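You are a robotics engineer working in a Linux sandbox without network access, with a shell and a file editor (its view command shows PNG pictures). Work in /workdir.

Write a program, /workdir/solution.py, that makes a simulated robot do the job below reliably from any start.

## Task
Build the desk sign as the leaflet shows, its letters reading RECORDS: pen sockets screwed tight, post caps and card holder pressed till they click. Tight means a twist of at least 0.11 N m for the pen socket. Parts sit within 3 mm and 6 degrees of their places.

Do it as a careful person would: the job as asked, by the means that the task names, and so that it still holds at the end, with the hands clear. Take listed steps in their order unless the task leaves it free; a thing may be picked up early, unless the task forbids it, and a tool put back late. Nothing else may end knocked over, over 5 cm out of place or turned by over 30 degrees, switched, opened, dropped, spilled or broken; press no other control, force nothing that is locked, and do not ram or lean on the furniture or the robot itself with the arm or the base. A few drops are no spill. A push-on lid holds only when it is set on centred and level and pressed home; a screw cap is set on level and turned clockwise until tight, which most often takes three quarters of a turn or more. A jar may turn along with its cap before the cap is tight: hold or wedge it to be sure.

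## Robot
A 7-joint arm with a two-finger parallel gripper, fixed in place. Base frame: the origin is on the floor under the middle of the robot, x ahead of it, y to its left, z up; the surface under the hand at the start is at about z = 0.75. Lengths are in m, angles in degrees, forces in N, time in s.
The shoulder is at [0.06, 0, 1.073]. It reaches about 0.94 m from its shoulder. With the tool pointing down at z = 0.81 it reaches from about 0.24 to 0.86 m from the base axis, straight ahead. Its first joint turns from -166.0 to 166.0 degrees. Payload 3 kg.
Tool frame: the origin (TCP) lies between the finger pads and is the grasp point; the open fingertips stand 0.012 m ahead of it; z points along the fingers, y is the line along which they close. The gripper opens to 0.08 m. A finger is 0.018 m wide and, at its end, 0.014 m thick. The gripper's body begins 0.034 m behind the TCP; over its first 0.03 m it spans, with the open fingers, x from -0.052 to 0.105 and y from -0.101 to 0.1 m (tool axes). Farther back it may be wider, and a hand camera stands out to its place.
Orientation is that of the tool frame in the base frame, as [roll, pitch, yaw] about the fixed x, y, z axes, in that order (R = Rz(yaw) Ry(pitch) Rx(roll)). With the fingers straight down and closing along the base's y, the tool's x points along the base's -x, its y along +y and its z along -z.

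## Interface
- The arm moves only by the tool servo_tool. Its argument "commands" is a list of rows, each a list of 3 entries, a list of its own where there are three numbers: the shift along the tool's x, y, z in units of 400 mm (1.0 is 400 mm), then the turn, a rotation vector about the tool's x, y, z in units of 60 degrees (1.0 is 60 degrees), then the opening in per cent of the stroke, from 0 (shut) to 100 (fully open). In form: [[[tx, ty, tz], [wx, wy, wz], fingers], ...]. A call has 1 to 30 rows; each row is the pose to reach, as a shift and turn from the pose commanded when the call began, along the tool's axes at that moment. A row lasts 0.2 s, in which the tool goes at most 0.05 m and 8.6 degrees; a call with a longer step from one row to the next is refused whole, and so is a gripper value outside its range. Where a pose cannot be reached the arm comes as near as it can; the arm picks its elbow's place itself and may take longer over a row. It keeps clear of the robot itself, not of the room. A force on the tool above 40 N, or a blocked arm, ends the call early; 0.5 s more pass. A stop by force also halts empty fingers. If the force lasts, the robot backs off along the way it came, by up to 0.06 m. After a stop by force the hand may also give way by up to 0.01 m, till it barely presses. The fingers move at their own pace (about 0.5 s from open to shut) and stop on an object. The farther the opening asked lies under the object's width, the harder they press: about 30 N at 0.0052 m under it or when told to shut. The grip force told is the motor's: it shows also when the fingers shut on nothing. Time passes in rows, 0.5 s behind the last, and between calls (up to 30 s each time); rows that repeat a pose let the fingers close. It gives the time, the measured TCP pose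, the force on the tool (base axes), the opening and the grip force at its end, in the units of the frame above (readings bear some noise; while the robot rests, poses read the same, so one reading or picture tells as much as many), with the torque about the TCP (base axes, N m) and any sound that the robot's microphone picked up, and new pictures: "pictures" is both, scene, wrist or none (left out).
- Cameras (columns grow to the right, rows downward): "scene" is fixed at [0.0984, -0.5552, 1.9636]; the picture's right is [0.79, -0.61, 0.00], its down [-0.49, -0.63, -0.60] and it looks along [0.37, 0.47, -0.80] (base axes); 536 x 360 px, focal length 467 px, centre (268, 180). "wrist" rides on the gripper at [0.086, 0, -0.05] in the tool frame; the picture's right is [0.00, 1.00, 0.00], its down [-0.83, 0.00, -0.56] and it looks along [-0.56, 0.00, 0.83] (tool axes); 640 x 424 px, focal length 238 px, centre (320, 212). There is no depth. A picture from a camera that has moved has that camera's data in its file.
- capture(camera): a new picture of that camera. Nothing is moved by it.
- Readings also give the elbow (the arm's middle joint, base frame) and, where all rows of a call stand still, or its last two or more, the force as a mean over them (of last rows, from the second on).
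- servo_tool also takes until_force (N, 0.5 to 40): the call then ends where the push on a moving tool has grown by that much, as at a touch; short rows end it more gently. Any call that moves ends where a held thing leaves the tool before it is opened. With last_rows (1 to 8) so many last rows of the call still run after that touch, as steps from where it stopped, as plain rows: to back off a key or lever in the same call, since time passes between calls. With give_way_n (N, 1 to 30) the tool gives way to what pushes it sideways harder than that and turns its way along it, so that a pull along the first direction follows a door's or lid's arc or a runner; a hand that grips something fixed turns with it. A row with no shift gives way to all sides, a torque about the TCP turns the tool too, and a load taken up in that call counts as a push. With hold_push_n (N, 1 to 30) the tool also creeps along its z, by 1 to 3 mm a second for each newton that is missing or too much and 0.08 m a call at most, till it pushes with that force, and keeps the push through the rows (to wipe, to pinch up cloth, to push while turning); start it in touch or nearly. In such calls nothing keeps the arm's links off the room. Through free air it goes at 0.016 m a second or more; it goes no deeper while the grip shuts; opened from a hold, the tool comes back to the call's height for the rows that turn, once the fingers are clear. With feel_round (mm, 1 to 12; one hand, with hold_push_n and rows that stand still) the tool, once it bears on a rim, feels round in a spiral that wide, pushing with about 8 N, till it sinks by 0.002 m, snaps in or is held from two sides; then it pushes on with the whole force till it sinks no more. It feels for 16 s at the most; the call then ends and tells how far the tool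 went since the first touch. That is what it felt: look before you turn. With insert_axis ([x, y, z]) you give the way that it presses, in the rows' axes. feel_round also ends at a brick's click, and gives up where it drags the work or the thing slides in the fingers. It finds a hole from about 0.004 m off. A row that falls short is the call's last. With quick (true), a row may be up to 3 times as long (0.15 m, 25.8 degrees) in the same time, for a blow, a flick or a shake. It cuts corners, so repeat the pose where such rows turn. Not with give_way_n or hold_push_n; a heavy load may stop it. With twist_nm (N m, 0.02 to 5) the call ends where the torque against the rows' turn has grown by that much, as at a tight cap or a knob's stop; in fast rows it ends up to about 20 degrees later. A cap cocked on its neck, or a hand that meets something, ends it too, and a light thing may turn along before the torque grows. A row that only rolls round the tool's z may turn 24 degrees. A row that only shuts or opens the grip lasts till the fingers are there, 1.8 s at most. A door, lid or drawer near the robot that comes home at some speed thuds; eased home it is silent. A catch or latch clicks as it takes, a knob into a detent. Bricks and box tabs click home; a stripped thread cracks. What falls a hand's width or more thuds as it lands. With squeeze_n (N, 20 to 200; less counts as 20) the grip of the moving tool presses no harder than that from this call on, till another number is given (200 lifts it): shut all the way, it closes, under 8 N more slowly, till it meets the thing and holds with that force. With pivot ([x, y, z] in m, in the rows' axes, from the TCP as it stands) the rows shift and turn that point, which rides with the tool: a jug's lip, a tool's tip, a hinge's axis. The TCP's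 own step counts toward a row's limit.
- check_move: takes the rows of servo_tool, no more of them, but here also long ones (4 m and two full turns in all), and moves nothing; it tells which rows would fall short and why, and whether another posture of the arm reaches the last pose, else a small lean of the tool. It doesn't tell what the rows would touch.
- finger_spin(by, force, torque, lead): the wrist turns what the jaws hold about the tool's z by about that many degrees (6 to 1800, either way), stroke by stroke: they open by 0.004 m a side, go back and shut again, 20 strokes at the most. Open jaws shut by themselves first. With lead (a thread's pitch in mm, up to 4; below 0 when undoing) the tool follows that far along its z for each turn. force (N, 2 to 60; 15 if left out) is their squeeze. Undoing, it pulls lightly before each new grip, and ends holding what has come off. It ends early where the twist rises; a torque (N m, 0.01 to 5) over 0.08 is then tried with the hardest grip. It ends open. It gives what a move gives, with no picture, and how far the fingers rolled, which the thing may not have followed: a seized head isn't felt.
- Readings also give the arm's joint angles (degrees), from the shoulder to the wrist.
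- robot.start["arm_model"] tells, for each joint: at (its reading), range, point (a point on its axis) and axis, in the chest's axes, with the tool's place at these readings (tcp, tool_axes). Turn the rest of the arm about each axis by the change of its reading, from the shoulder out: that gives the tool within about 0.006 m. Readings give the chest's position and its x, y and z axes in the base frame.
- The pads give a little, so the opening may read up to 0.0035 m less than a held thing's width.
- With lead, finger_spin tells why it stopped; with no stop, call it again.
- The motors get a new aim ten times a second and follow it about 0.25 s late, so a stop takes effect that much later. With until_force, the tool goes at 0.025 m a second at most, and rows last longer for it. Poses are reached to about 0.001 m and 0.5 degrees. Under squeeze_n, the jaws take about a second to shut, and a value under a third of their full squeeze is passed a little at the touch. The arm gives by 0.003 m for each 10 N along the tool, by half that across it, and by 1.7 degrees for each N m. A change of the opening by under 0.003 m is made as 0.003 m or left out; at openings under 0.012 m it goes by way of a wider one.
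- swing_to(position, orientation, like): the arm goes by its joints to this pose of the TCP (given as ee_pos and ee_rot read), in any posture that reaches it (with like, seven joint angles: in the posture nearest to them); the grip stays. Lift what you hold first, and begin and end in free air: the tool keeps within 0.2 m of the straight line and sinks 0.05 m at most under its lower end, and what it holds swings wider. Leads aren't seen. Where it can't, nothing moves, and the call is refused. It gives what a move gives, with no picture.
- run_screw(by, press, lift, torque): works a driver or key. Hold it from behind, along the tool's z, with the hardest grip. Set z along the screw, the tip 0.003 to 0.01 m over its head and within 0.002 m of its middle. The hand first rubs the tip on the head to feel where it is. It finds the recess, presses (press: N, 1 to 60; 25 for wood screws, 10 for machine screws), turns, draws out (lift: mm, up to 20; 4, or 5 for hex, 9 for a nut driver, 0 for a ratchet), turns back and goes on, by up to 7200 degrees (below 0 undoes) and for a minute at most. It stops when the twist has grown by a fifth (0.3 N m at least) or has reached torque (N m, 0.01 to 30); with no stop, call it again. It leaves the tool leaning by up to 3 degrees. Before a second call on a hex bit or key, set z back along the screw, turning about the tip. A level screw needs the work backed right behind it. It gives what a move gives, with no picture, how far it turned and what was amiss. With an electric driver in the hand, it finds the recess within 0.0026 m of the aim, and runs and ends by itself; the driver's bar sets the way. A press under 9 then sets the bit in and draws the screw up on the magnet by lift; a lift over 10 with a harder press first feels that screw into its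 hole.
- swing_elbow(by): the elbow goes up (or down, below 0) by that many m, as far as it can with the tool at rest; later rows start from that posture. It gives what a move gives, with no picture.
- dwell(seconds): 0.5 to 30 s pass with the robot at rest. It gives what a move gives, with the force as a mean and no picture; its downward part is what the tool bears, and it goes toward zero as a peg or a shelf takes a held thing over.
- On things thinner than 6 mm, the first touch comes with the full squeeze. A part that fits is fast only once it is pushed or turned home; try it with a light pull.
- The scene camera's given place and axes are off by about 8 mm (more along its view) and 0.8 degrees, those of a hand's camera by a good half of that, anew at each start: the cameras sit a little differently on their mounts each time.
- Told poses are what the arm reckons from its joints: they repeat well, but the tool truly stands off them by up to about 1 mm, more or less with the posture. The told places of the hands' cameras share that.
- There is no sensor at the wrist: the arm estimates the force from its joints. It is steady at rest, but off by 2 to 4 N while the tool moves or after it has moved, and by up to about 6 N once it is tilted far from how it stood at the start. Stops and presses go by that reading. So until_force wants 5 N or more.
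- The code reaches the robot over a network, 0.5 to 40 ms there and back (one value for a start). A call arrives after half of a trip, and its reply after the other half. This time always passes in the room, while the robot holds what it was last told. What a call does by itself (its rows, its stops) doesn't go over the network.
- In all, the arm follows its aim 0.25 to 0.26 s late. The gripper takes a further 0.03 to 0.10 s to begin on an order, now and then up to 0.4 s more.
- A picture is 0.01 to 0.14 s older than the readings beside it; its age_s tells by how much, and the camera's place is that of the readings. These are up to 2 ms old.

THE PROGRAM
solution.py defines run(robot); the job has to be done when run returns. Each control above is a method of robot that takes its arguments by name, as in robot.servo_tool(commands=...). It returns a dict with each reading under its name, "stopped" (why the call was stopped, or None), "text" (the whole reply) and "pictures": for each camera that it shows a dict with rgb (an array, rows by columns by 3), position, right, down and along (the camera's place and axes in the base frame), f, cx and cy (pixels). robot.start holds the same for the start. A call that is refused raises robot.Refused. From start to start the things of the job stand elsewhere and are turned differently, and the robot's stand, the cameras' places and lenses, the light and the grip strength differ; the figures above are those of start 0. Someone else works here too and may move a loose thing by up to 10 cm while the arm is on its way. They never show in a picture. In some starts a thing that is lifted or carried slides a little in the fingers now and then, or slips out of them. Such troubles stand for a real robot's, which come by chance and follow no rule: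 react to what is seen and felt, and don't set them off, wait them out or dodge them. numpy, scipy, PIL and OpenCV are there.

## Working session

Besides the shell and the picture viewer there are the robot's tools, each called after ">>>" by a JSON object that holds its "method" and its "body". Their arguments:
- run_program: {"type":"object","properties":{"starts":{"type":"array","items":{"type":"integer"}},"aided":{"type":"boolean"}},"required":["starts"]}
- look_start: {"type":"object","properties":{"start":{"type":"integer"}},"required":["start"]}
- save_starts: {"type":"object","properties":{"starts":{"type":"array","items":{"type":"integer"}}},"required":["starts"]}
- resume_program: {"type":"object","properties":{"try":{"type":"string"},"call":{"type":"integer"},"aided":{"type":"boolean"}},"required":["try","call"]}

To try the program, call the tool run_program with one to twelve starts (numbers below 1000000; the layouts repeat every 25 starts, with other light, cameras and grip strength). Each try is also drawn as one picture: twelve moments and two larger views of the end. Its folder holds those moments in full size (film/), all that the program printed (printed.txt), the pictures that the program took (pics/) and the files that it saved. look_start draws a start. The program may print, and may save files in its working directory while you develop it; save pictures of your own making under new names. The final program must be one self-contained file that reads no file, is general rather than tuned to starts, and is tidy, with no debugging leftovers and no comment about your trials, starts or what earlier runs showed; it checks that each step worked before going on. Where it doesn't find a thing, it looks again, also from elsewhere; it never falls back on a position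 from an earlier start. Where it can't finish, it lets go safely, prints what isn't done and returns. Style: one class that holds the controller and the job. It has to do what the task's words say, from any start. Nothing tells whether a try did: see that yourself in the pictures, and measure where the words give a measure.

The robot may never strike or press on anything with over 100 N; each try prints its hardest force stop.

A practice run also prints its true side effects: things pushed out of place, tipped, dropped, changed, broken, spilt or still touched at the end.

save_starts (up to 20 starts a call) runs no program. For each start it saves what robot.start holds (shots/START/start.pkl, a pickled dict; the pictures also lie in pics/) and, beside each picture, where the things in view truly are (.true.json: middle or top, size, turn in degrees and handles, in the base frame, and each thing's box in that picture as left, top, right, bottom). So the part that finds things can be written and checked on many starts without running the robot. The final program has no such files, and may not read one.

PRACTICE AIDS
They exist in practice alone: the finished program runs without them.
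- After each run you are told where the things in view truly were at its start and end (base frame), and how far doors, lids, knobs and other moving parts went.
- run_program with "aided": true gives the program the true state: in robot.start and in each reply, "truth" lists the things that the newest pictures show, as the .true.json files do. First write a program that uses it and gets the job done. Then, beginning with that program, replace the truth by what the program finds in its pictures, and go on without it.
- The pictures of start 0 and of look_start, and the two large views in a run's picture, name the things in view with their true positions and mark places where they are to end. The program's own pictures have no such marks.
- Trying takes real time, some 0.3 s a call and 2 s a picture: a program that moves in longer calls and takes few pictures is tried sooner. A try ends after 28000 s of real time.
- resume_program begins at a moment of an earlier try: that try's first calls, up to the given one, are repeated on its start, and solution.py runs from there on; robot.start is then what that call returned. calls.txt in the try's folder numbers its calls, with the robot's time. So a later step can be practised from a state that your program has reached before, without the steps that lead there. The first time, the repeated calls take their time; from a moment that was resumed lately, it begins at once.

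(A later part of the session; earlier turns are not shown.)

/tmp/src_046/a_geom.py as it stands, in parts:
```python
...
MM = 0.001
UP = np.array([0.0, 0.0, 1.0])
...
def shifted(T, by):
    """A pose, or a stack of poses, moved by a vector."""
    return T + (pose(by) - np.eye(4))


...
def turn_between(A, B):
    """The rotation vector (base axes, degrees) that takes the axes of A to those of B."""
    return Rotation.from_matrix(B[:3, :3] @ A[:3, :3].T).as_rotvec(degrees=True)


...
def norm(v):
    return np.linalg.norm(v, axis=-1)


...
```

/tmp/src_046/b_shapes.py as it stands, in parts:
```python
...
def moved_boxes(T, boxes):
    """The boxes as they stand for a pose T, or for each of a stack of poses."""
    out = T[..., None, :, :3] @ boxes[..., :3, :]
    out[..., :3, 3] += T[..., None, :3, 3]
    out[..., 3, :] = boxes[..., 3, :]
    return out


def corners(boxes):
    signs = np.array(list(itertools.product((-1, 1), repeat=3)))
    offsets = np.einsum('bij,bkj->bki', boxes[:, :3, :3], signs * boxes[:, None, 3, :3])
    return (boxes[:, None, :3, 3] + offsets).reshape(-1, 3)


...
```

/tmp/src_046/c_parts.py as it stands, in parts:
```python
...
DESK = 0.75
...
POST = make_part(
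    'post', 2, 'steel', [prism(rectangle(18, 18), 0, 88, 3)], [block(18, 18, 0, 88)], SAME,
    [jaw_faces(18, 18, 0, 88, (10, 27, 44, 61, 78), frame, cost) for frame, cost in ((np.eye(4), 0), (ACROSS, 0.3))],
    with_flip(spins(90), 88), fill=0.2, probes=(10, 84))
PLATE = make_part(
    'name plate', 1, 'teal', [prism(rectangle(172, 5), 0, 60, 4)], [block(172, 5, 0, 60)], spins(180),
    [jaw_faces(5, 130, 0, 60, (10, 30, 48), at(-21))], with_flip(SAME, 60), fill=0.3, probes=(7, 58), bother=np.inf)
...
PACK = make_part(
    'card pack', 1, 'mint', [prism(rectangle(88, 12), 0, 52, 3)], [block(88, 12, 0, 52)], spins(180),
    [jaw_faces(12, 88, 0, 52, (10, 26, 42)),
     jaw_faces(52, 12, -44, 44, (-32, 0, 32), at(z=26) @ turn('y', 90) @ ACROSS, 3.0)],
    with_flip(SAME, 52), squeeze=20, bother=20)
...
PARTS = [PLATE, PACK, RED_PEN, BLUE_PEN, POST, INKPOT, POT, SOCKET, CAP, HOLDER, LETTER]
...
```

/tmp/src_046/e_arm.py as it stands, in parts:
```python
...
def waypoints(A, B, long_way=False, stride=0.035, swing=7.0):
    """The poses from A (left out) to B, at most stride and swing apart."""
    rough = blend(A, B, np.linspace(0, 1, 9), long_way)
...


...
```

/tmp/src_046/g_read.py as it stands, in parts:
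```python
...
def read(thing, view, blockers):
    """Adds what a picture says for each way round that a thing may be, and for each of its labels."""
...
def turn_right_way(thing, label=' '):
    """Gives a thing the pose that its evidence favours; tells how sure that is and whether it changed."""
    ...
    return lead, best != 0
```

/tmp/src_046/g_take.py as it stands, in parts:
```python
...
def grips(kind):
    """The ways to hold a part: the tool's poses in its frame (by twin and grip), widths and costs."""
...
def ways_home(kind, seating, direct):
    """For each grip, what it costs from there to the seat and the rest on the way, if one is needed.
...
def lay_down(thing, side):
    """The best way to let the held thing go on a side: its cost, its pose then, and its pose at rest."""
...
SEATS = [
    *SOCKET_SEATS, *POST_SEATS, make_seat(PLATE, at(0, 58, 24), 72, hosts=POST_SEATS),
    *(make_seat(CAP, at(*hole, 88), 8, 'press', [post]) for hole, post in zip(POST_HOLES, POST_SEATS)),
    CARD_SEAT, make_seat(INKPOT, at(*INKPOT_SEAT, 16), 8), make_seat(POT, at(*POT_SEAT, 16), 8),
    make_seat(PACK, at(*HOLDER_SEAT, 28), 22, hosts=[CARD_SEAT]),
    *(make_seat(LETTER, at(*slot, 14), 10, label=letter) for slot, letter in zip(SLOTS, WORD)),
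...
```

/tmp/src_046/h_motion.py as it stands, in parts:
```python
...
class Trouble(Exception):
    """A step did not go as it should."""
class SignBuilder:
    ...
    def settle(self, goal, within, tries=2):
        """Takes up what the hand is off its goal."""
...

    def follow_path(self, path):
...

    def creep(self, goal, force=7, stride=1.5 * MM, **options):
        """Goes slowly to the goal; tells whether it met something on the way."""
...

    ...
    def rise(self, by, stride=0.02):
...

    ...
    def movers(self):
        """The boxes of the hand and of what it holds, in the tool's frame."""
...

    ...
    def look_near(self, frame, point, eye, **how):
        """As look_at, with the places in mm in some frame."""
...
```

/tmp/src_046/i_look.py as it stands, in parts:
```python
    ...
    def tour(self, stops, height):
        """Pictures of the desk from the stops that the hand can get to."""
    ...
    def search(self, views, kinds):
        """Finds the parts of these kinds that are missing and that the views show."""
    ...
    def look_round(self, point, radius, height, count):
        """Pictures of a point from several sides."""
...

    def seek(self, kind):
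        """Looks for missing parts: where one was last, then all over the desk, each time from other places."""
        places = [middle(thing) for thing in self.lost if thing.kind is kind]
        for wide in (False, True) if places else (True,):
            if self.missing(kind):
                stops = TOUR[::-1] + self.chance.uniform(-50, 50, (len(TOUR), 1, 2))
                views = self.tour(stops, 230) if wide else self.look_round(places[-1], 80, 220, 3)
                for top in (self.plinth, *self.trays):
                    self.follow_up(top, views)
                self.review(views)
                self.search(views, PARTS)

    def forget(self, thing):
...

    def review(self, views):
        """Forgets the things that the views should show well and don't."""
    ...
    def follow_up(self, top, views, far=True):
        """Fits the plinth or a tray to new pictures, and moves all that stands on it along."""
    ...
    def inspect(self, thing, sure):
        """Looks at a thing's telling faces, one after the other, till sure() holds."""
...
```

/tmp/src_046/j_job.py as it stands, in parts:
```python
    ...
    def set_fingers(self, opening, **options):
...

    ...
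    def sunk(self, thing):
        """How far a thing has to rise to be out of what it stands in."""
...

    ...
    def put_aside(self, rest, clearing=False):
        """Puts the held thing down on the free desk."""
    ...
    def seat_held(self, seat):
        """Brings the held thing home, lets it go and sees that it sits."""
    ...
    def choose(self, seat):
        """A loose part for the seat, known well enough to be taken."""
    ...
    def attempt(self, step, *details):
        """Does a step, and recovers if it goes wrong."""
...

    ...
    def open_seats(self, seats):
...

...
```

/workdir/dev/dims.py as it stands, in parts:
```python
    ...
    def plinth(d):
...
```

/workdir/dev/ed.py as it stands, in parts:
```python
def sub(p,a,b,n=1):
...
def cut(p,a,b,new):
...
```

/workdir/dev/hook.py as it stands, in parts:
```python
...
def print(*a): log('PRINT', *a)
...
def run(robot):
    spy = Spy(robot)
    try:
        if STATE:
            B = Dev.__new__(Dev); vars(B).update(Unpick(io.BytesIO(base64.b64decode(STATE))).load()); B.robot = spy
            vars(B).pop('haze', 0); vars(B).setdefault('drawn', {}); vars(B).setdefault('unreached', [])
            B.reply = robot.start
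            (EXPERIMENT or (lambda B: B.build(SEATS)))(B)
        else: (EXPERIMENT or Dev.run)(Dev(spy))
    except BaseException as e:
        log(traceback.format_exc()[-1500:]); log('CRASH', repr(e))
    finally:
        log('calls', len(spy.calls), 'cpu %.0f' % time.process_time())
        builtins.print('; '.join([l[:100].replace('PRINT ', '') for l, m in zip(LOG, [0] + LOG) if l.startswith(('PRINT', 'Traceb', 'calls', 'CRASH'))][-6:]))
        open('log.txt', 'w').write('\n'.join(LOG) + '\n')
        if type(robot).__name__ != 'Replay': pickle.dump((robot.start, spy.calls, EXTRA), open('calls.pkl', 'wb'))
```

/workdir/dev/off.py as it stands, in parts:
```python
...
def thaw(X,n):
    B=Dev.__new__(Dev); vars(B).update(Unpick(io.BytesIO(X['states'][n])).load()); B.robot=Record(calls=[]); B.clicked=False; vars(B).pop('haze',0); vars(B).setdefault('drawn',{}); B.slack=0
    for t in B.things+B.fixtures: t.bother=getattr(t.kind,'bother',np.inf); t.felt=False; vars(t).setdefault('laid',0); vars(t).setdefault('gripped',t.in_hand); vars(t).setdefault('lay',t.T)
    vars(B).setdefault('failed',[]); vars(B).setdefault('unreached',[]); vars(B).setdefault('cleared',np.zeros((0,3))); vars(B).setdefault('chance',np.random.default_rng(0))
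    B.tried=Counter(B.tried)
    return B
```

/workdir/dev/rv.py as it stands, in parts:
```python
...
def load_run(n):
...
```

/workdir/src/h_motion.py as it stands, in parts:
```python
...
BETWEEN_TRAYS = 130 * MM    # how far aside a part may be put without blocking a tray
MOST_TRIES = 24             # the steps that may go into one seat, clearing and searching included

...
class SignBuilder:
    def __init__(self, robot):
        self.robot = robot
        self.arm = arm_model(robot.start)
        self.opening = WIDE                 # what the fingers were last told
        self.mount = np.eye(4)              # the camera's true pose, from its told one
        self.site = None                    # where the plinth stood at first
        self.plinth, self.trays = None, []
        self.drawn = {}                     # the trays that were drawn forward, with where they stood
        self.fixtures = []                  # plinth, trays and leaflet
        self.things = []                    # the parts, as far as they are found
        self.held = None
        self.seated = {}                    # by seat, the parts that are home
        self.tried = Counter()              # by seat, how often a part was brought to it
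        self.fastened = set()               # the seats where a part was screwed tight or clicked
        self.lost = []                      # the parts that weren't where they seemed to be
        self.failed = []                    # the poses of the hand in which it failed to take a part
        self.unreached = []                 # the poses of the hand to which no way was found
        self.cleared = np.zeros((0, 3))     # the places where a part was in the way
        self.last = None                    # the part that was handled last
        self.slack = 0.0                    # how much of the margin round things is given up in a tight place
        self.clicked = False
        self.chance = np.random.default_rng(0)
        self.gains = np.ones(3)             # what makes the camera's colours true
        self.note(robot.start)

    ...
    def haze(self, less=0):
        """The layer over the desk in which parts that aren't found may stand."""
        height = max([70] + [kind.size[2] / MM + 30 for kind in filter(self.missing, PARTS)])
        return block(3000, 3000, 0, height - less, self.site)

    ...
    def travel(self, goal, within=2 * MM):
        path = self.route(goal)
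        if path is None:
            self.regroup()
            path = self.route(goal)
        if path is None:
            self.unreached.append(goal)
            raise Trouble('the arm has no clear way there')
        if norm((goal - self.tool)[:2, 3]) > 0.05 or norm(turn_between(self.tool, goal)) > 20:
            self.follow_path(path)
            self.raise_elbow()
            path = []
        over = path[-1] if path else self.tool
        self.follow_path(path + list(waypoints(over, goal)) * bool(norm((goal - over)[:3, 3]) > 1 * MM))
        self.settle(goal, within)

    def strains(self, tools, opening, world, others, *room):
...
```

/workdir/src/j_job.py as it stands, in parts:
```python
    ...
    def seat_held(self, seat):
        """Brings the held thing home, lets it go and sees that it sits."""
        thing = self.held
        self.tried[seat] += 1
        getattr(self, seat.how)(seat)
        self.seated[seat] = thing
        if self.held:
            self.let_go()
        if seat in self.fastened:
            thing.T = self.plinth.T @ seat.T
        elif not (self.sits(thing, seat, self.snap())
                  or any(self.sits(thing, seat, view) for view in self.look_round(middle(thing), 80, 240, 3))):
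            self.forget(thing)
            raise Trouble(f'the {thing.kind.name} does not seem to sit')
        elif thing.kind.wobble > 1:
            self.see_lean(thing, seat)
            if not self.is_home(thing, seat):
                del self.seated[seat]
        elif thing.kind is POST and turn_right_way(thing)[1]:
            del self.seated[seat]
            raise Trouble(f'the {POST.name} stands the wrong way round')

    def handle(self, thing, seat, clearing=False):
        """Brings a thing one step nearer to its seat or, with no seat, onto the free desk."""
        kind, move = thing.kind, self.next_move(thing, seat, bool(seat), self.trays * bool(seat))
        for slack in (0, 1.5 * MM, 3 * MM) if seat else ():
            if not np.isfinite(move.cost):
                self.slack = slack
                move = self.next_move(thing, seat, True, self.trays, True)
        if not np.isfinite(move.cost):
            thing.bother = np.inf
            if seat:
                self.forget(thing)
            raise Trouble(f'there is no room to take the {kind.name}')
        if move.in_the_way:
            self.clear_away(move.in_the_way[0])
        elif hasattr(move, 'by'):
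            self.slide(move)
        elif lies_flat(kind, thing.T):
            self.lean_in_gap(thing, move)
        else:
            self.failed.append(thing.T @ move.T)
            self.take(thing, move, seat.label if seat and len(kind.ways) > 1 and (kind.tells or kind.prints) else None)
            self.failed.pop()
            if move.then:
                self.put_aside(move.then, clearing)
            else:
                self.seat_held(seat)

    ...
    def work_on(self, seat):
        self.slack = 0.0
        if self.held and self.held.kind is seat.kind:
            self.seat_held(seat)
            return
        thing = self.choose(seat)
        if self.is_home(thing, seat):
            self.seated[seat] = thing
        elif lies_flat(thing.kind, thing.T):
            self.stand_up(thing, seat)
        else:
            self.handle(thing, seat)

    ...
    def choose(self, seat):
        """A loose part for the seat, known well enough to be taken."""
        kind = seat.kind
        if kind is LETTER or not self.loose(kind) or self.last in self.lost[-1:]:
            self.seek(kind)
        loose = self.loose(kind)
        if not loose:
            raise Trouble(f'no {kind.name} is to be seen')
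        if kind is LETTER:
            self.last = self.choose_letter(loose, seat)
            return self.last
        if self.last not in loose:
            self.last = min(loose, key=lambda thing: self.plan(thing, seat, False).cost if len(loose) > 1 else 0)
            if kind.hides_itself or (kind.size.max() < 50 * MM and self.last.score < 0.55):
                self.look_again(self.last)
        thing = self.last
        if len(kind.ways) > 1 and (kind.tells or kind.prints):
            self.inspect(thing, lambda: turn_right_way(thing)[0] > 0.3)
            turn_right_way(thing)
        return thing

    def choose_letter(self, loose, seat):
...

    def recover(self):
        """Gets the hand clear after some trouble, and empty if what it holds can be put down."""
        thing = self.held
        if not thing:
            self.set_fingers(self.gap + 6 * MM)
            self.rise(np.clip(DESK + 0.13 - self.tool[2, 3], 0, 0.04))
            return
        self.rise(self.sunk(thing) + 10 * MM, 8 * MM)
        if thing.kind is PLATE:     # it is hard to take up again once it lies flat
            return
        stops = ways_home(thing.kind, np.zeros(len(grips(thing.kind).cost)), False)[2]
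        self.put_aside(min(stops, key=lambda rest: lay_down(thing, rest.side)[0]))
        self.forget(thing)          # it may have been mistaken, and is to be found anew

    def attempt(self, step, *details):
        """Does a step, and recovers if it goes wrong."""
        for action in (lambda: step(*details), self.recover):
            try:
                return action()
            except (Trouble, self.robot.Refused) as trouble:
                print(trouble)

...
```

```bash
cd /workdir && for k in "card pack" "name plate"; do echo "$k:"; for f in runs/04[156]_*/log.txt runs/039_*/log.txt; do grep -m1 "refit #[0-9]* $k" $f | sed 's/.*\] \[/[/' ; done | tr -s ' ' | tr '\n' ' '; echo; done; cat runs/040_start135/printed.txt | head; cat > /tmp/r3.py <<'E'
exec(open('dev/off.py').read())
start,calls,X=load_run('046_start196')
for n in range(70,78):
    rep=calls[n][-1]; print(n+1, np.round(rep['ee_pos'],4), rep['ft_force'], rep['stopped'])
E
python /tmp/r3.py; grep -n "travel(" src/*.py
```

```text
card pack:
[0.6 0. ] [0.6 0. ] [0.6 0. ] [1. 0.] [0.6 0. ] [0.7 0. ] [0.6 0. ] [0.9 0. ] [0.6 0. ] [1. 0.] [0.9 0. ] [0.6 0. ] [0.3 0. ] [0.5 0. ] [0.7 0. ] [0.6 0. ] [0.7 0. ] [0.5 0. ] [0.9 0. ] [0.5 0. ] [0.7 0. ] [0.5 0. ] [0.3 0. ] [0.6 0. ] [0.5 0. ] [0.6 0. ] [0.3 0. ] [0.6 0. ] [0.6 0. ] [0.7 0. ] [0.6 0. ] [0.4 0. ] [0.4 0. ] [0.6 0. ] [0.5 0. ] [0.4 0. ] [0.5 0. ] [0.5 0. ] [0.7 0. ] [0.2 0. ] [0.6 0. ] [0.5 0. ] [0.6 0. ] [0.6 0. ] [0.6 0. ] [0.4 0. ] [0.8 0. ] 
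name plate:
[ 0.8 -0.4] [ 0.9 -0.5] [ 0.6 -0.3] [ 0.3 -0.3] [ 0.9 -0.5] [ 0.5 -0.3] [ 0.6 -0.5] [ 0.6 -0.3] [ 0.7 -0.4] [ 0.6 -0.3] [ 0.5 -0.3] [ 0.8 -0.5] [ 0.9 -0.4] [ 0.8 -0.3] [ 0.6 -0.3] [ 0.9 -0.4] [ 0.6 -0.3] [ 0.8 -0.4] [ 0.3 -0.3] [ 0.7 -0.4] [ 0.6 -0.3] [ 0.8 -0.5] [ 0.2 -0.3] [ 0.3 -0.4] [ 0.8 -0.5] [ 0.6 -0.4] [ 0.6 -0.4] [ 0.7 -0.3] [ 0.9 -0.4] [ 1. -0.5] [ 0.6 -0.4] [ 0.7 -0.5] [ 0.6 -0.4] [ 0.9 -0.5] [ 0.8 -0.4] [ 0.7 -0.4] [ 0.7 -0.3] [ 0.4 -0.5] [ 0.8 -0.5] [ 0.9 -0.4] [ 0.5 -0.5] [ 0.8 -0.4] [ 0.8 -0.4] [ 0.7 -0.4] [ 0.7 -0.3] [ 0.9 -0.5] [ 0.8 -0.4] 
the fingers met something at the pen socket
the red pen has moved
the sign is built
71 [ 0.6484 -0.2857  0.8424] [0.6, 0.0, -0.5] None
72 [ 0.6518 -0.2865  0.8088] [-1.4, 3.3, 14.7] None
73 [ 0.6517 -0.2868  0.8086] [-0.8, 2.2, 27.5] None
74 [ 0.6511 -0.2865  0.8082] [-2.4, 2.7, 40.4] None
75 [ 0.6531 -0.2844  0.8098] [2.1, 1.4, 0.3] stopped in row 2: the force on the tool passed its limit at 60 N (the readings are from after the stop); the commanded pose is now the measured one
76 [ 0.6531 -0.2865  0.8083] [1.4, -0.9, 0.1] stopped in row 1: the force on the tool changed by as much as was asked; the commanded pose now lies on the row's line, as far along as the tool got
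77 [ 0.6553 -0.2877  0.8074] [-2.0, 0.5, 20.5] None
78 [ 0.5361 -0.2873  0.7762] [3.2, 1.0, 23.6] None
src/h_motion.py:175:    def travel(self, goal, within=2 * MM):
src/h_motion.py:246:        self.travel(tools[best[1]], 6 * MM)
src/j_job.py:147:        self.travel(shifted(tool, above * away))
src/j_job.py:244:        self.travel(shifted(tool, 0.09 * UP))
src/j_job.py:272:        self.travel(shifted(beside, 25 * MM * UP), 1 * MM)
src/j_job.py:313:            self.travel(shifted(tool, SAG * UP), 6 * MM)
src/j_job.py:332:        self.travel(shifted(tool, 25 * MM * UP), 1 * MM)
src/j_job.py:487:            self.travel(hand(top + (FINGERTIP + 10 * MM) * UP, yaw), 1 * MM)
src/j_job.py:727:            self.travel(shifted(self.tool, self.free_spots()[0] + 0.15 * UP - self.tool[:3, 3]))
src/j_job.py:730:        self.travel(self.site @ hand((0, -0.2, 0.25), 90))
```

```bash
cd /workdir && cat > /tmp/e2.py <<'E'
exec(open('dev/ed.py').read())
sub('h', '''MOST_TRIES = 24 ''', '''LOOSE_HEIGHT = 70           # how high a loose part may stand over the desk, in mm
MOST_TRIES = 24 ''')
sub('h', '''height = max([70] + [''', '''height = max([LOOSE_HEIGHT] + [''')
sub('h', '''        self.unreached = []                 # the poses of the hand to which no way was found
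''', '''        self.unreached = []                 # the poses that the hand did not get to
        self.bumps = []                     # the places where it met something, till it has had a look there
''')
sub('h', '''        over = path[-1] if path else self.tool
        self.follow_path(path + list(waypoints(over, goal)) * bool(norm((goal - over)[:3, 3]) > 1 * MM))
        self.settle(goal, within)
''', '''        self.descend(path, goal)
        self.settle(goal, within)

    def descend(self, path, goal):
        """Follows a path and goes down to the goal; an empty hand feels its way, as a part may have been moved."""
        over = path[-1] if path else self.tool
        lowest = corners(moved_boxes(goal, self.movers()))[:, 2].min() - self.site[2, 3]
        by_feel = min(LOOSE_HEIGHT * MM - lowest, (over - goal)[2, 3])
        is_wary = by_feel > 8 * MM and not self.held
        stop = shifted(goal, is_wary * by_feel * UP)
        self.follow_path(path + list(waypoints(over, stop)) * bool(norm((stop - over)[:3, 3]) > 1 * MM))
        if is_wary and self.creep(goal, 12, 5 * MM):
            self.unreached.append(goal)
            self.bumps.append(goal[:3, 3])
            self.rise(by_feel)
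            raise Trouble('the hand met something on its way down')
''')
sub('i', '''    def seek(self, kind):''', '''    def take_stock(self, views):
        """Brings what is known of the desk up to date."""
        for top in (self.plinth, *self.trays):
            self.follow_up(top, views)
        self.review(views)
        self.search(views, PARTS)

    def seek(self, kind):''')
sub('i', '''                views = self.tour(stops, 230) if wide else self.look_round(places[-1], 80, 220, 3)
                for top in (self.plinth, *self.trays):
                    self.follow_up(top, views)
                self.review(views)
                self.search(views, PARTS)
''', '''                self.take_stock(self.tour(stops, 230) if wide else self.look_round(places[-1], 80, 220, 3))
''')
open('src/i_look.py', 'a').write('''
    def find_way_round(self, thing):
        """Looks at a part till it is plain which way round it is; if it bears a print, that has to be seen."""
        least = 0.15 if thing.kind.prints else -np.inf
        self.inspect(thing, lambda: turn_right_way(thing)[0] > 0.3 and thing.evidence.max() > least)
        turn_right_way(thing)
''')
sub('j', '''        thing = self.last
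        if len(kind.ways) > 1 and (kind.tells or kind.prints):
            self.inspect(thing, lambda: turn_right_way(thing)[0] > 0.3)
            turn_right_way(thing)
        return thing
''', '''        if kind.tells or kind.prints:
            self.find_way_round(self.last)
        return self.last
''')
sub('j', '''seat.label if seat and len(kind.ways) > 1 and (kind.tells or kind.prints) else None)''', '''seat.label if seat and (kind.tells or kind.prints) else None)''')
sub('j', '''        elif thing.kind is POST and turn_right_way(thing)[1]:
            del self.seated[seat]
            raise Trouble(f'the {POST.name} stands the wrong way round')
''', '''        elif thing.kind in (POST, PLATE, PACK):
            self.find_way_round(thing)
            if norm(turn_between(thing.T, self.plinth.T @ seat.T)) > 45:
                del self.seated[seat]
                raise Trouble(f'the {thing.kind.name} stands the wrong way round')
''')
sub('j', '''        if self.held and self.held.kind is seat.kind:
            self.seat_held(seat)
            return
        thing = self.choose(seat)
''', '''        if self.held and self.held.kind is seat.kind:
            self.seat_held(seat)
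            return
        if self.held:
            self.free_hand()
        if self.bumps:
            self.take_stock(self.look_round(self.bumps.pop(), 80, 220, 3))
        thing = self.choose(seat)
''')
cut('j', '''    def recover(self):''', '''    def attempt(self''', '''    def free_hand(self):
        """Puts the held part down in the easiest way. It may have been mistaken, and is to be found anew."""
        thing = self.held
        stops = ways_home(thing.kind, np.zeros(len(grips(thing.kind).cost)), False)[2]
        self.put_aside(min(stops, key=lambda rest: lay_down(thing, rest.side)[0]))
        self.forget(thing)

    def recover(self):
        """Gets the hand clear after some trouble, and empty unless it holds the plate, which is hard to take up."""
        if not self.held:
            self.set_fingers(self.gap + 6 * MM)
            self.rise(np.clip(DESK + 0.13 - self.tool[2, 3], 0, 0.04))
            return
        self.rise(self.sunk(self.held) + 10 * MM, 8 * MM)
        if self.held.kind is not PLATE:
            self.free_hand()

''')
E
cat dev/ed.py; python /tmp/e2.py; sed -i "s/vars(B).setdefault('unreached',\[\]);/vars(B).setdefault('unreached',[]); vars(B).setdefault('bumps',[]);/" dev/off.py; sed -i "s/vars(B).setdefault('unreached', \[\])/vars(B).setdefault('unreached', []); vars(B).setdefault('bumps', [])/" dev/hook.py; diff -ru /tmp/src_046 src | grep '^[+-]' | cut -c1-140; awk 'length>120 {print FILENAME": "FNR": "length}' src/*.py; cat dev/build.py; ls dev
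```

```text
def sub(p,a,b,n=1):
    p=_f(p); s=open(p).read(); assert a in s,(p,a); open(p,'w').write(s.replace(a,b) if n==0 else s.replace(a,b,n))
def cut(p,a,b,new):
    p=_f(p); s=open(p).read(); i=s.index(a); j=s.index(b,i) if b else len(s); open(p,'w').write(s[:i]+new+s[j:])
def _f(p):
    import glob
    return glob.glob(f'/workdir/src/{p}_*.py')[0] if len(p)==1 else '/workdir/'+p
--- /tmp/src_046/h_motion.py	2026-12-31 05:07:59.444514812 +0000
+++ src/h_motion.py	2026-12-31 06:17:33.676793029 +0000
+LOOSE_HEIGHT = 70           # how high a loose part may stand over the desk, in mm
-        self.unreached = []                 # the poses of the hand to which no way was found
+        self.unreached = []                 # the poses that the hand did not get to
+        self.bumps = []                     # the places where it met something, till it has had a look there
-        height = max([70] + [kind.size[2] / MM + 30 for kind in filter(self.missing, PARTS)])
+        height = max([LOOSE_HEIGHT] + [kind.size[2] / MM + 30 for kind in filter(self.missing, PARTS)])
-        over = path[-1] if path else self.tool
-        self.follow_path(path + list(waypoints(over, goal)) * bool(norm((goal - over)[:3, 3]) > 1 * MM))
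+        self.descend(path, goal)
+    def descend(self, path, goal):
+        """Follows a path and goes down to the goal; an empty hand feels its way, as a part may have been moved."""
+        over = path[-1] if path else self.tool
+        lowest = corners(moved_boxes(goal, self.movers()))[:, 2].min() - self.site[2, 3]
+        by_feel = min(LOOSE_HEIGHT * MM - lowest, (over - goal)[2, 3])
+        is_wary = by_feel > 8 * MM and not self.held
+        stop = shifted(goal, is_wary * by_feel * UP)
+        self.follow_path(path + list(waypoints(over, stop)) * bool(norm((stop - over)[:3, 3]) > 1 * MM))
+        if is_wary and self.creep(goal, 12, 5 * MM):
+            self.unreached.append(goal)
+            self.bumps.append(goal[:3, 3])
+            self.rise(by_feel)
+            raise Trouble('the hand met something on its way down')
+
--- /tmp/src_046/i_look.py	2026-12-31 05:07:59.444563182 +0000
+++ src/i_look.py	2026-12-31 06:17:33.677168769 +0000
+    def take_stock(self, views):
+        """Brings what is known of the desk up to date."""
+        for top in (self.plinth, *self.trays):
+            self.follow_up(top, views)
+        self.review(views)
+        self.search(views, PARTS)
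+
-                views = self.tour(stops, 230) if wide else self.look_round(places[-1], 80, 220, 3)
-                for top in (self.plinth, *self.trays):
-                    self.follow_up(top, views)
-                self.review(views)
-                self.search(views, PARTS)
+                self.take_stock(self.tour(stops, 230) if wide else self.look_round(places[-1], 80, 220, 3))
+
+    def find_way_round(self, thing):
+        """Looks at a part till it is plain which way round it is; if it bears a print, that has to be seen."""
+        least = 0.15 if thing.kind.prints else -np.inf
+        self.inspect(thing, lambda: turn_right_way(thing)[0] > 0.3 and thing.evidence.max() > least)
+        turn_right_way(thing)
--- /tmp/src_046/j_job.py	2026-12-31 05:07:59.444588612 +0000
+++ src/j_job.py	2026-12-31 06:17:33.677815659 +0000
-        elif thing.kind is POST and turn_right_way(thing)[1]:
-            del self.seated[seat]
-            raise Trouble(f'the {POST.name} stands the wrong way round')
+        elif thing.kind in (POST, PLATE, PACK):
+            self.find_way_round(thing)
+            if norm(turn_between(thing.T, self.plinth.T @ seat.T)) > 45:
+                del self.seated[seat]
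+                raise Trouble(f'the {thing.kind.name} stands the wrong way round')
-            self.take(thing, move, seat.label if seat and len(kind.ways) > 1 and (kind.tells or kind.prints) else None)
+            self.take(thing, move, seat.label if seat and (kind.tells or kind.prints) else None)
+        if self.held:
+            self.free_hand()
+        if self.bumps:
+            self.take_stock(self.look_round(self.bumps.pop(), 80, 220, 3))
-        thing = self.last
-        if len(kind.ways) > 1 and (kind.tells or kind.prints):
-            self.inspect(thing, lambda: turn_right_way(thing)[0] > 0.3)
-            turn_right_way(thing)
-        return thing
+        if kind.tells or kind.prints:
+            self.find_way_round(self.last)
+        return self.last
-    def recover(self):
-        """Gets the hand clear after some trouble, and empty if what it holds can be put down."""
+    def free_hand(self):
+        """Puts the held part down in the easiest way. It may have been mistaken, and is to be found anew."""
-        if not thing:
+        stops = ways_home(thing.kind, np.zeros(len(grips(thing.kind).cost)), False)[2]
+        self.put_aside(min(stops, key=lambda rest: lay_down(thing, rest.side)[0]))
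+        self.forget(thing)
+
+    def recover(self):
+        """Gets the hand clear after some trouble, and empty unless it holds the plate, which is hard to take up."""
+        if not self.held:
-        self.rise(self.sunk(thing) + 10 * MM, 8 * MM)
-        if thing.kind is PLATE:     # it is hard to take up again once it lies flat
-            return
-        stops = ways_home(thing.kind, np.zeros(len(grips(thing.kind).cost)), False)[2]
-        self.put_aside(min(stops, key=lambda rest: lay_down(thing, rest.side)[0]))
-        self.forget(thing)          # it may have been mistaken, and is to be found anew
+        self.rise(self.sunk(self.held) + 10 * MM, 8 * MM)
+        if self.held.kind is not PLATE:
+            self.free_hand()
"""build.py [hook files...] [state=RUN:CALL]"""
import sys,glob,pickle,base64
s=''.join(open(f).read() for f in sorted(glob.glob('src/*.py')))
for h in sys.argv[1:]:
    if h.startswith('state='):
        run,n=h[6:].split(':'); d=glob.glob(f'runs/{run}*')[0]; X=pickle.load(open(d+'/calls.pkl','rb'))[2]
        s+='\nOFFSET = %d\n'%(int(n)+0)
        s+='\nSTATE = %r\n'%base64.b64encode(X['states'][int(n)]).decode()
    else: s+='\n'+open(h).read()
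open('solution.py','w').write(s)
ba.py
base.py
build.py
c1.py
cache_things.py
cat.py
cl.py
clr.py
coarse.py
col.py
col2.py
crop.py
d2.py
d3.py
d4.py
d5.py
d6.py
d7.py
d8.py
d9.py
data.py
dims.py
ed.py
ends.py
faces.py
fake.py
fin.py
handview.py
hook.py
iktest.py
lg.sh
meas.py
mont.py
o2.py
o3.py
off.py
orth.py
rv.py
savestate.py
se.py
slides.py
smoke.py
stats.py
survey_job.py
t1.py
t10.py
t11.py
t12.py
t13.py
t14.py
t15.py
t16.py
t17.py
t18.py
t19.py
t2.py
t20.py
t21.py
t22.py
t23.py
t24.py
t25.py
t26.py
t27.py
t28.py
t29.py
t3.py
t30.py
t31.py
t32.py
t33.py
t34.py
t35.py
t36.py
t37.py
t4.py
t40.py
t41.py
t42.py
t43.py
t44.py
t45.py
t46.py
t47.py
t48.py
t49.py
t5.py
t50.py
t51.py
t52.py
t53.py
t54.py
t55.py
t56.py
t57.py
t58.py
t59.py
t6.py
t60.py
t61.py
t62.py
t63.py
t64.py
t65.py
t66.py
t7.py
t8.py
t9.py
tri.py
u1.py
u2.py
u3.py
u4.py
u5.py
u6.py
u7.py
u8.py
watch.py
x1.py
x2.py
x20.py
x21.py
x22.py
x23.py
x24.py
x25.py
x3.py
x40.py
x41.py
```

```bash
cd /workdir && python dev/build.py dev/hook.py && (OMP_NUM_THREADS=1 timeout 500 python dev/smoke.py 2 6 > /tmp/s1.txt 2>&1 &  OMP_NUM_THREADS=1 timeout 500 python dev/smoke.py 12 24 > /tmp/s2.txt 2>&1; wait); cat /tmp/s1.txt /tmp/s2.txt | tail -n 12; cat > dev/x50.py <<'E'
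def EXPERIMENT(B):
    while B.open_seats(SEATS[:1]) and len(B.robot.calls) < 120: B.attempt(B.work_on, SEATS[0])
E
cat > dev/x51.py <<'E'
def EXPERIMENT(B):
    while B.open_seats(SEATS[:11]) and len(B.robot.calls) < 200: B.attempt(B.work_on, SEATS[10])
    B.look_near(B.plinth.T, (0, -20, 40), (0, -190, 170))
E
python dev/build.py dev/hook.py dev/x50.py state=046_start196:70
```

```text
2 26 takes 3 slides, 837 s moving, cpu 43: the sign is built
6 27 takes 0 slides, 813 s moving, cpu 19: the sign is built
12 27 takes 2 slides, 830 s moving, cpu 34: the sign is built
24 28 takes 2 slides, 886 s moving, cpu 48: the sign is built
```

>>> {"method": "resume_program", "body": {"try": "046_start196", "call": 70}}

```text
start 196: the program ran to its end; ended at 230 s after 63 calls; force stops 0; side effects: none; picture: runs/047_start196/film.png
truly, at the start (base frame, m): sign plinth middle [0.635, 0.06, 0.766], turned -90.0 degrees; letter block middle [0.565, 0.415, 0.78], turned -90.0 degrees; letter block middle [0.783, 0.378, 0.772], turned -96.0 degrees; letter block middle [0.487, 0.347, 0.772], turned -7.0 degrees; letter block middle [0.565, 0.475, 0.78], turned -90.0 degrees; letter block middle [0.63, 0.325, 0.78], turned -90.0 degrees; letter block middle [0.63, 0.445, 0.78], turned -90.0 degrees; letter block middle [0.449, 0.285, 0.772], turned -46.0 degrees; grooved post middle [0.698, 0.48, 0.802], turned -90.0 degrees; grooved post middle [0.698, 0.425, 0.802], turned -90.0 degrees; name plate middle [0.75, 0.385, 0.788], turned -90.0 degrees; red desk pen middle [0.734, -0.363, 0.834], turned -90.0 degrees; blue desk pen middle [0.735, -0.303, 0.834], turned -90.0 degrees; clip pot middle [0.633, -0.294, 0.781], turned 140.0 degrees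; card pack middle [0.735, -0.2, 0.794], turned -90.0 degrees; violet inkpot middle [0.487, -0.242, 0.765], turned 16.0 degrees
truly, at the end (base frame, m): sign plinth middle [0.635, 0.06, 0.766], turned -90.0 degrees; letter block middle [0.565, 0.415, 0.78], turned -90.0 degrees; letter block middle [0.783, 0.378, 0.772], turned -96.0 degrees; letter block middle [0.487, 0.347, 0.772], turned -7.0 degrees; letter block middle [0.565, 0.475, 0.78], turned -90.0 degrees; letter block middle [0.63, 0.325, 0.78], turned -90.0 degrees; letter block middle [0.63, 0.445, 0.78], turned -90.0 degrees; letter block middle [0.449, 0.285, 0.772], turned -46.0 degrees; grooved post middle [0.698, 0.48, 0.802], turned -90.0 degrees; grooved post middle [0.698, 0.425, 0.802], turned -90.0 degrees; name plate middle [0.75, 0.385, 0.788], turned -90.0 degrees; red desk pen middle [0.62, -0.366, 0.834], turned -90.0 degrees; blue desk pen middle [0.62, -0.305, 0.834], turned -90.0 degrees; clip pot middle [0.556, -0.33, 0.781], turned 140.0 degrees; card pack middle [0.615, -0.2, 0.794], turned -90.0 degrees; violet inkpot middle [0.455, 0.181, 0.765], turned 120.0 degrees
the hand met something on its way down; calls 133 cpu 10
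```

```bash
cd /workdir && grep -v refit runs/047_start196/log.txt | cut -c1-170 | head -24; python dev/build.py dev/hook.py dev/x51.py state=046_start195:601
```

```text
STEP #70 0 pen socket  
  SLIDE #70 tray (325.0 15.8 -0.0 | -0.0 -0.0 0.0) by [  -0. -120.   -0.] tool (345.0 15.8 26.0 | -180.0 0.0 -89.8) cost 16.8
     #73 servo_ until_for=12 z 59.9 F [0.7, -0.2, 1.1] gap 79.9 row 7: touch 
PRINT the hand met something on its way down
STEP #76 0 pen socket  
   follow #84 plinth 0.54 [0.5 1.0 -0.0 | -0.0 -0.0 0.0]
   follow #84 tray 0.00 [0.0 0.0 0.0 | 0.0 0.0 0.0]
   follow #84 tray 0.58 [-0.0 -0.2 -0.0 | 0.0 -0.0 -0.0]
  FORGET #84 clip pot (353.6 -0.8 14.0 | -0.0 -0.0 90.2)
  FOUND #84 clip pot 0.75 (390.0 41.9 14.0 | -0.0 0.0 90.2)
  SLIDE #84 tray (324.9 15.6 -0.0 | 0.0 -0.0 0.0) by [  -0. -120.   -0.] tool (324.9 -4.4 26.0 | -180.0 0.0 -119.8) cost 16.9
     #87 servo_ until_for=12 z 51.0 F [1.9, -0.6, -0.2] gap 79.9  
     #89 servo_ until_for=5 z 26.2 F [0.6, 0.7, 0.6] gap 79.9 row 19: touch 
     #90 servo_ hold_push=22 z 26.1 F [-8.0, 4.9, 22.0] gap 79.9  
     #91 servo_ hold_push=22 z 26.2 F [1.5, -0.2, 22.3] gap 79.9  
   follow #95 tray 0.65 [-0.1 -0.1 -0.0 | 0.0 -0.0 -0.1]
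STEP #95 0 pen socket  
  TAKE #95 pen socket   (258.5 154.7 10.9 | 90.0 0.0 -104.3) tool (237.3 160.1 18.6 | 180.0 -15.0 165.7) open 28 cost 10.4 aside cpu 9
     #98 servo_ until_for=12 z 50.4 F [-0.7, 0.2, 0.6] gap 36.0  
     #101 servo_ until_for=9 z 18.0 F [-0.5, 1.3, 0.0] gap 36.0  
     #109 servo_ until_for=9 z 32.0 F [0.2, 0.3, 0.3] gap 21.2  
   hold #110 0.63 [-0.1 0.3 -0.2 | -0.1 -0.5 0.2]
     #111 servo_ until_for=9 z 24.1 F [0.6, 0.8, -0.5] gap 21.2  
     #112 servo_ until_for=6 z 18.4 F [-1.0, 0.0, 0.9] gap 21.2 row 13: touch 
```

>>> {"method": "resume_program", "body": {"try": "046_start195", "call": 601}}

```text
start 195: the program ran to its end; ended at 1230 s after 4 calls; force stops 0; side effects: sign cards is still touched; picture: runs/048_start195/film.png
truly, at the start (base frame, m): sign plinth middle [0.589, 0.005, 0.766], turned -89.0 degrees; letter block middle [0.515, 0.365, 0.78], turned -90.0 degrees; letter block middle [0.58, 0.335, 0.78], turned -90.0 degrees; letter block middle [0.439, 0.305, 0.772], turned -163.0 degrees; letter block middle [0.515, 0.425, 0.78], turned -90.0 degrees; letter block middle [0.738, 0.363, 0.772], turned -24.0 degrees; letter block middle [0.58, 0.395, 0.78], turned -90.0 degrees; letter block middle [0.356, 0.224, 0.772], turned -3.0 degrees; grooved post middle [0.648, 0.43, 0.802], turned -90.0 degrees; grooved post middle [0.648, 0.375, 0.802], turned -90.0 degrees; name plate middle [0.7, 0.335, 0.788], turned -90.0 degrees; red desk pen middle [0.684, -0.413, 0.834], turned -90.0 degrees; blue desk pen middle [0.685, -0.353, 0.834], turned -90.0 degrees; clip pot middle [0.489, -0.302, 0.781], turned -8.0 degrees; card pack middle [0.685, -0.25, 0.794], turned -90.0 degrees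; violet inkpot middle [0.549, -0.364, 0.791], turned 88.0 degrees
truly, at the end (base frame, m): sign plinth middle [0.586, 0.003, 0.766], turned -89.0 degrees; letter block middle [0.515, 0.367, 0.78], turned -90.0 degrees; letter block middle [0.58, 0.337, 0.78], turned -90.0 degrees; letter block middle [0.439, 0.305, 0.772], turned -163.0 degrees; letter block middle [0.515, 0.427, 0.78], turned -90.0 degrees; letter block middle [0.738, 0.363, 0.772], turned -24.0 degrees; letter block middle [0.58, 0.397, 0.78], turned -90.0 degrees; letter block middle [0.356, 0.224, 0.772], turned -3.0 degrees; grooved post middle [0.642, 0.094, 0.802], turned -89.0 degrees; grooved post middle [0.646, -0.086, 0.802], turned 91.0 degrees; name plate middle [0.644, 0.005, 0.804], turned -89.0 degrees; clip pot middle [0.578, 0.129, 0.783], turned -157.0 degrees; card pack middle [0.487, 0.0, 0.88], turned 1.0 degrees; violet inkpot middle [0.581, -0.017, 0.793], turned 91.0 degrees; post cap middle [0.642, 0.094, 0.845], turned -89.0 degrees; post cap middle [0.646, -0.086, 0.845], turned -179.0 degrees
calls 605 cpu 1
```

```bash
cd /workdir && sed -i 's/< 200/< 800/' dev/x51.py && python dev/build.py dev/hook.py dev/x51.py state=046_start195:601
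```

```text
(no output)
```

>>> {"method": "resume_program", "body": {"try": "046_start195", "call": 601}}

```text
start 195: the program ran to its end; ended at 1387 s after 95 calls; force stops 0; side effects: none; picture: runs/049_start195/film.png
truly, at the start (base frame, m): sign plinth middle [0.589, 0.005, 0.766], turned -89.0 degrees; letter block middle [0.515, 0.365, 0.78], turned -90.0 degrees; letter block middle [0.58, 0.335, 0.78], turned -90.0 degrees; letter block middle [0.439, 0.305, 0.772], turned -163.0 degrees; letter block middle [0.515, 0.425, 0.78], turned -90.0 degrees; letter block middle [0.738, 0.363, 0.772], turned -24.0 degrees; letter block middle [0.58, 0.395, 0.78], turned -90.0 degrees; letter block middle [0.356, 0.224, 0.772], turned -3.0 degrees; grooved post middle [0.648, 0.43, 0.802], turned -90.0 degrees; grooved post middle [0.648, 0.375, 0.802], turned -90.0 degrees; name plate middle [0.7, 0.335, 0.788], turned -90.0 degrees; red desk pen middle [0.684, -0.413, 0.834], turned -90.0 degrees; blue desk pen middle [0.685, -0.353, 0.834], turned -90.0 degrees; clip pot middle [0.489, -0.302, 0.781], turned -8.0 degrees; card pack middle [0.685, -0.25, 0.794], turned -90.0 degrees; violet inkpot middle [0.549, -0.364, 0.791], turned 88.0 degrees
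truly, at the end (base frame, m): sign plinth middle [0.586, 0.003, 0.766], turned -89.0 degrees; letter block middle [0.515, 0.367, 0.78], turned -90.0 degrees; letter block middle [0.58, 0.337, 0.78], turned -90.0 degrees; letter block middle [0.439, 0.305, 0.772], turned -163.0 degrees; letter block middle [0.515, 0.427, 0.78], turned -90.0 degrees; letter block middle [0.738, 0.363, 0.772], turned -24.0 degrees; letter block middle [0.58, 0.397, 0.78], turned -90.0 degrees; letter block middle [0.356, 0.224, 0.772], turned -3.0 degrees; grooved post middle [0.642, 0.094, 0.802], turned -89.0 degrees; grooved post middle [0.646, -0.086, 0.802], turned 91.0 degrees; name plate middle [0.644, 0.005, 0.804], turned -89.0 degrees; clip pot middle [0.578, 0.129, 0.783], turned -157.0 degrees; card pack middle [0.579, 0.055, 0.804], turned 92.0 degrees; violet inkpot middle [0.581, -0.017, 0.793], turned 91.0 degrees; post cap middle [0.642, 0.094, 0.845], turned -89.0 degrees; post cap middle [0.646, -0.086, 0.845], turned -179.0 degrees
truly, parts that move: stationery drawer slides from 0 (shut) to 270 (open) mm: 0 at the start, 0 to 0 on the way, 0 at the end
the card pack stands the wrong way round; the card pack slipped out; calls 696 cpu 8
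```

```bash
cd /workdir && grep -v "servo_ until\|follow" runs/049_start195/log.txt | cut -c1-170 | head -70; ls runs/049_start195/film runs/049_start195/pics | tail -30
```

```text
STEP #601 10 card pack  
  OVER #601
   hold #606 0.86 [-0.0 -0.0 -0.0 | 0.1 -0.3 0.2]
   refit #606 card holder 0.83 (-49.6 -9.1 16.0 | -0.0 -0.0 0.3) [-0.7 -0.0 -0.0 | -0.0 -0.0 0.1] 
   seat [-0.7 -0.0 -0.0 | 0.0 0.0 0.0]
   inserted #609 [0.3 0.1 0.4 | -0.3 -0.1 0.0]
   refit #612 card pack 0.92 (-49.3 -8.9 28.0 | -0.0 -0.0 0.2) [-0.1 0.2 -0.0 | -0.0 0.0 0.0] [ 0.  -0.3]
   misfit 0.06
   refit #615 card pack 1.00 (-49.1 -8.8 28.0 | -0.0 -0.0 0.3) [0.1 0.3 -0.0 | -0.0 0.0 0.1] [ 0.  -0.3]
   refit #618 card pack 0.91 (-48.8 -9.2 28.0 | -0.0 -0.0 0.2) [0.3 -0.4 0.0 | 0.0 -0.0 -0.1] [-0.3 -0.4]
   refit #621 card pack 0.93 (-48.8 -8.9 80.0 | 180.0 -0.0 0.2) [0.0 0.3 -0.0 | -0.0 -0.0 0.1] [-0.3 -0.8]
PRINT the card pack stands the wrong way round
STEP #623 10 card pack  
   refit #625 card pack 0.99 (-48.6 -9.1 80.0 | 180.0 -0.0 0.2) [0.2 -0.2 0.0 | 0.0 0.0 -0.0] [-0.3 -0.8]
   refit #628 card pack 0.92 (-48.7 -8.8 80.0 | 180.0 -0.0 0.2) [-0.1 0.3 -0.0 | -0.0 0.0 -0.1] [-0.3 -1.2]
   refit #631 card pack 0.97 (-48.6 -9.1 80.0 | 180.0 -0.0 0.6) [0.1 -0.3 0.0 | 0.0 -0.0 0.5] [-0.3 -1.5]
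  TAKE #631 card pack   (-48.6 -9.1 80.0 | 180.0 -0.0 0.6) tool (-48.6 -9.1 70.0 | 180.0 15.0 0.6) open 18 cost 13.2 aside cpu 1
   refit #634 card pack 0.87 (-48.2 -9.0 80.0 | 180.0 -0.0 0.3) [0.4 0.1 0.0 | 0.0 -0.0 -0.3] [-0.3 -1.5]
   refit #637 card pack 0.72 (-47.7 -8.9 80.0 | 180.0 -0.0 0.1) [0.5 0.2 0.0 | -0.0 0.0 -0.2] [-0.3 -1.5]
   hold #643 0.94 [-1.1 -0.1 0.3 | 0.2 -0.1 0.4]
   refit #648 card pack 1.00 (-427.2 -287.3 44.0 | 91.8 -90.0 132.1) [-8.5 -8.8 0.0 | -0.0 -0.0 -0.2] [-0.3 -1.5]
STEP #648 10 card pack  
   refit #652 card pack 0.94 (-427.5 -288.3 44.0 | 61.4 -90.0 162.6) [-0.4 -1.0 0.0 | 0.0 -0.0 0.1] [-0.3 -1.5]
   refit #655 card pack 0.98 (-427.6 -287.5 44.0 | 71.1 -90.0 152.9) [-0.1 0.9 0.0 | -0.0 -0.0 0.1] [ 0.2 -1.9]
  TAKE #655 card pack   (-427.6 -287.5 44.0 | 71.1 -90.0 152.9) tool (-397.4 -258.3 44.0 | -180.0 -60.0 -136.0) open 18 cost 6.3 aside cpu 2
   refit #659 card pack 1.00 (-427.5 -288.0 44.0 | 70.6 -90.0 153.6) [0.1 -0.5 0.0 | 0.0 -0.0 0.2] [ 0.2 -1.9]
   refit #662 card pack 0.89 (-427.7 -287.9 44.0 | 65.7 -90.0 158.5) [-0.2 0.1 0.0 | 0.0 -0.0 -0.1] [ 0.2 -1.9]
     #665 servo_  z 81.2 F [-0.2, -0.4, -2.0] gap 0.0 row 23: the held thing left the tool 
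  FORGET #665 card pack (-369.9 -216.7 51.0 | 0.3 -43.9 2.3)
PRINT the card pack slipped out
STEP #667 10 card pack  
  FOUND #674 card pack 0.69 (-354.9 -229.8 -2.0 | -0.0 0.0 170.8)
  SEEK #674 card pack 1 -> 0
  TAKE #674 card pack   (-354.9 -229.8 -2.0 | -0.0 0.0 170.8) tool (-354.9 -229.8 40.0 | -180.0 -15.0 -9.2) open 18 cost 0.9 home cpu 8
   refit #677 card pack 0.92 (-355.5 -229.9 -2.0 | -0.0 0.0 170.8) [-0.6 -0.1 -0.0 | 0.0 0.0 -0.1] [ 0.5 -0.2]
   refit #680 card pack 0.92 (-355.5 -229.7 -2.0 | -0.0 0.0 170.8) [-0.1 0.1 -0.0 | -0.0 -0.0 -0.0] [ 0.5 -0.2]
  OVER #682
   hold #688 0.87 [0.0 0.1 0.0 | 0.1 0.1 0.1]
   refit #688 card holder 0.83 (-49.5 -9.1 16.0 | -0.0 -0.0 0.0) [0.2 -0.0 0.0 | -0.0 -0.0 -0.2] 
   seat [-0.5 -0.1 -0.0 | 0.0 0.0 0.0]
   inserted #691 [-0.3 0.3 -2.0 | 0.1 0.2 0.4]
   refit #694 card pack 0.91 (-50.4 -9.0 28.0 | -0.0 -0.0 0.6) [-1.0 0.1 -0.0 | 0.0 -0.0 0.3] [ 0.5 -0.2]
   misfit 0.35
calls 696 cpu 8
686_wrist.json
686_wrist.png
693_wrist.json
693_wrist.png
698_wrist.json
698_wrist.png
702_wrist.json
702_wrist.png
705_wrist.json
705_wrist.png
709_wrist.json
709_wrist.png
712_wrist.json
712_wrist.png
719_wrist.json
719_wrist.png
721_wrist.json
721_wrist.png
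724_wrist.json
724_wrist.png
728_wrist.json
728_wrist.png
731_wrist.json
731_wrist.png
739_wrist.json
739_wrist.png
745_wrist.json
745_wrist.png
747_wrist.json
747_wrist.png
```

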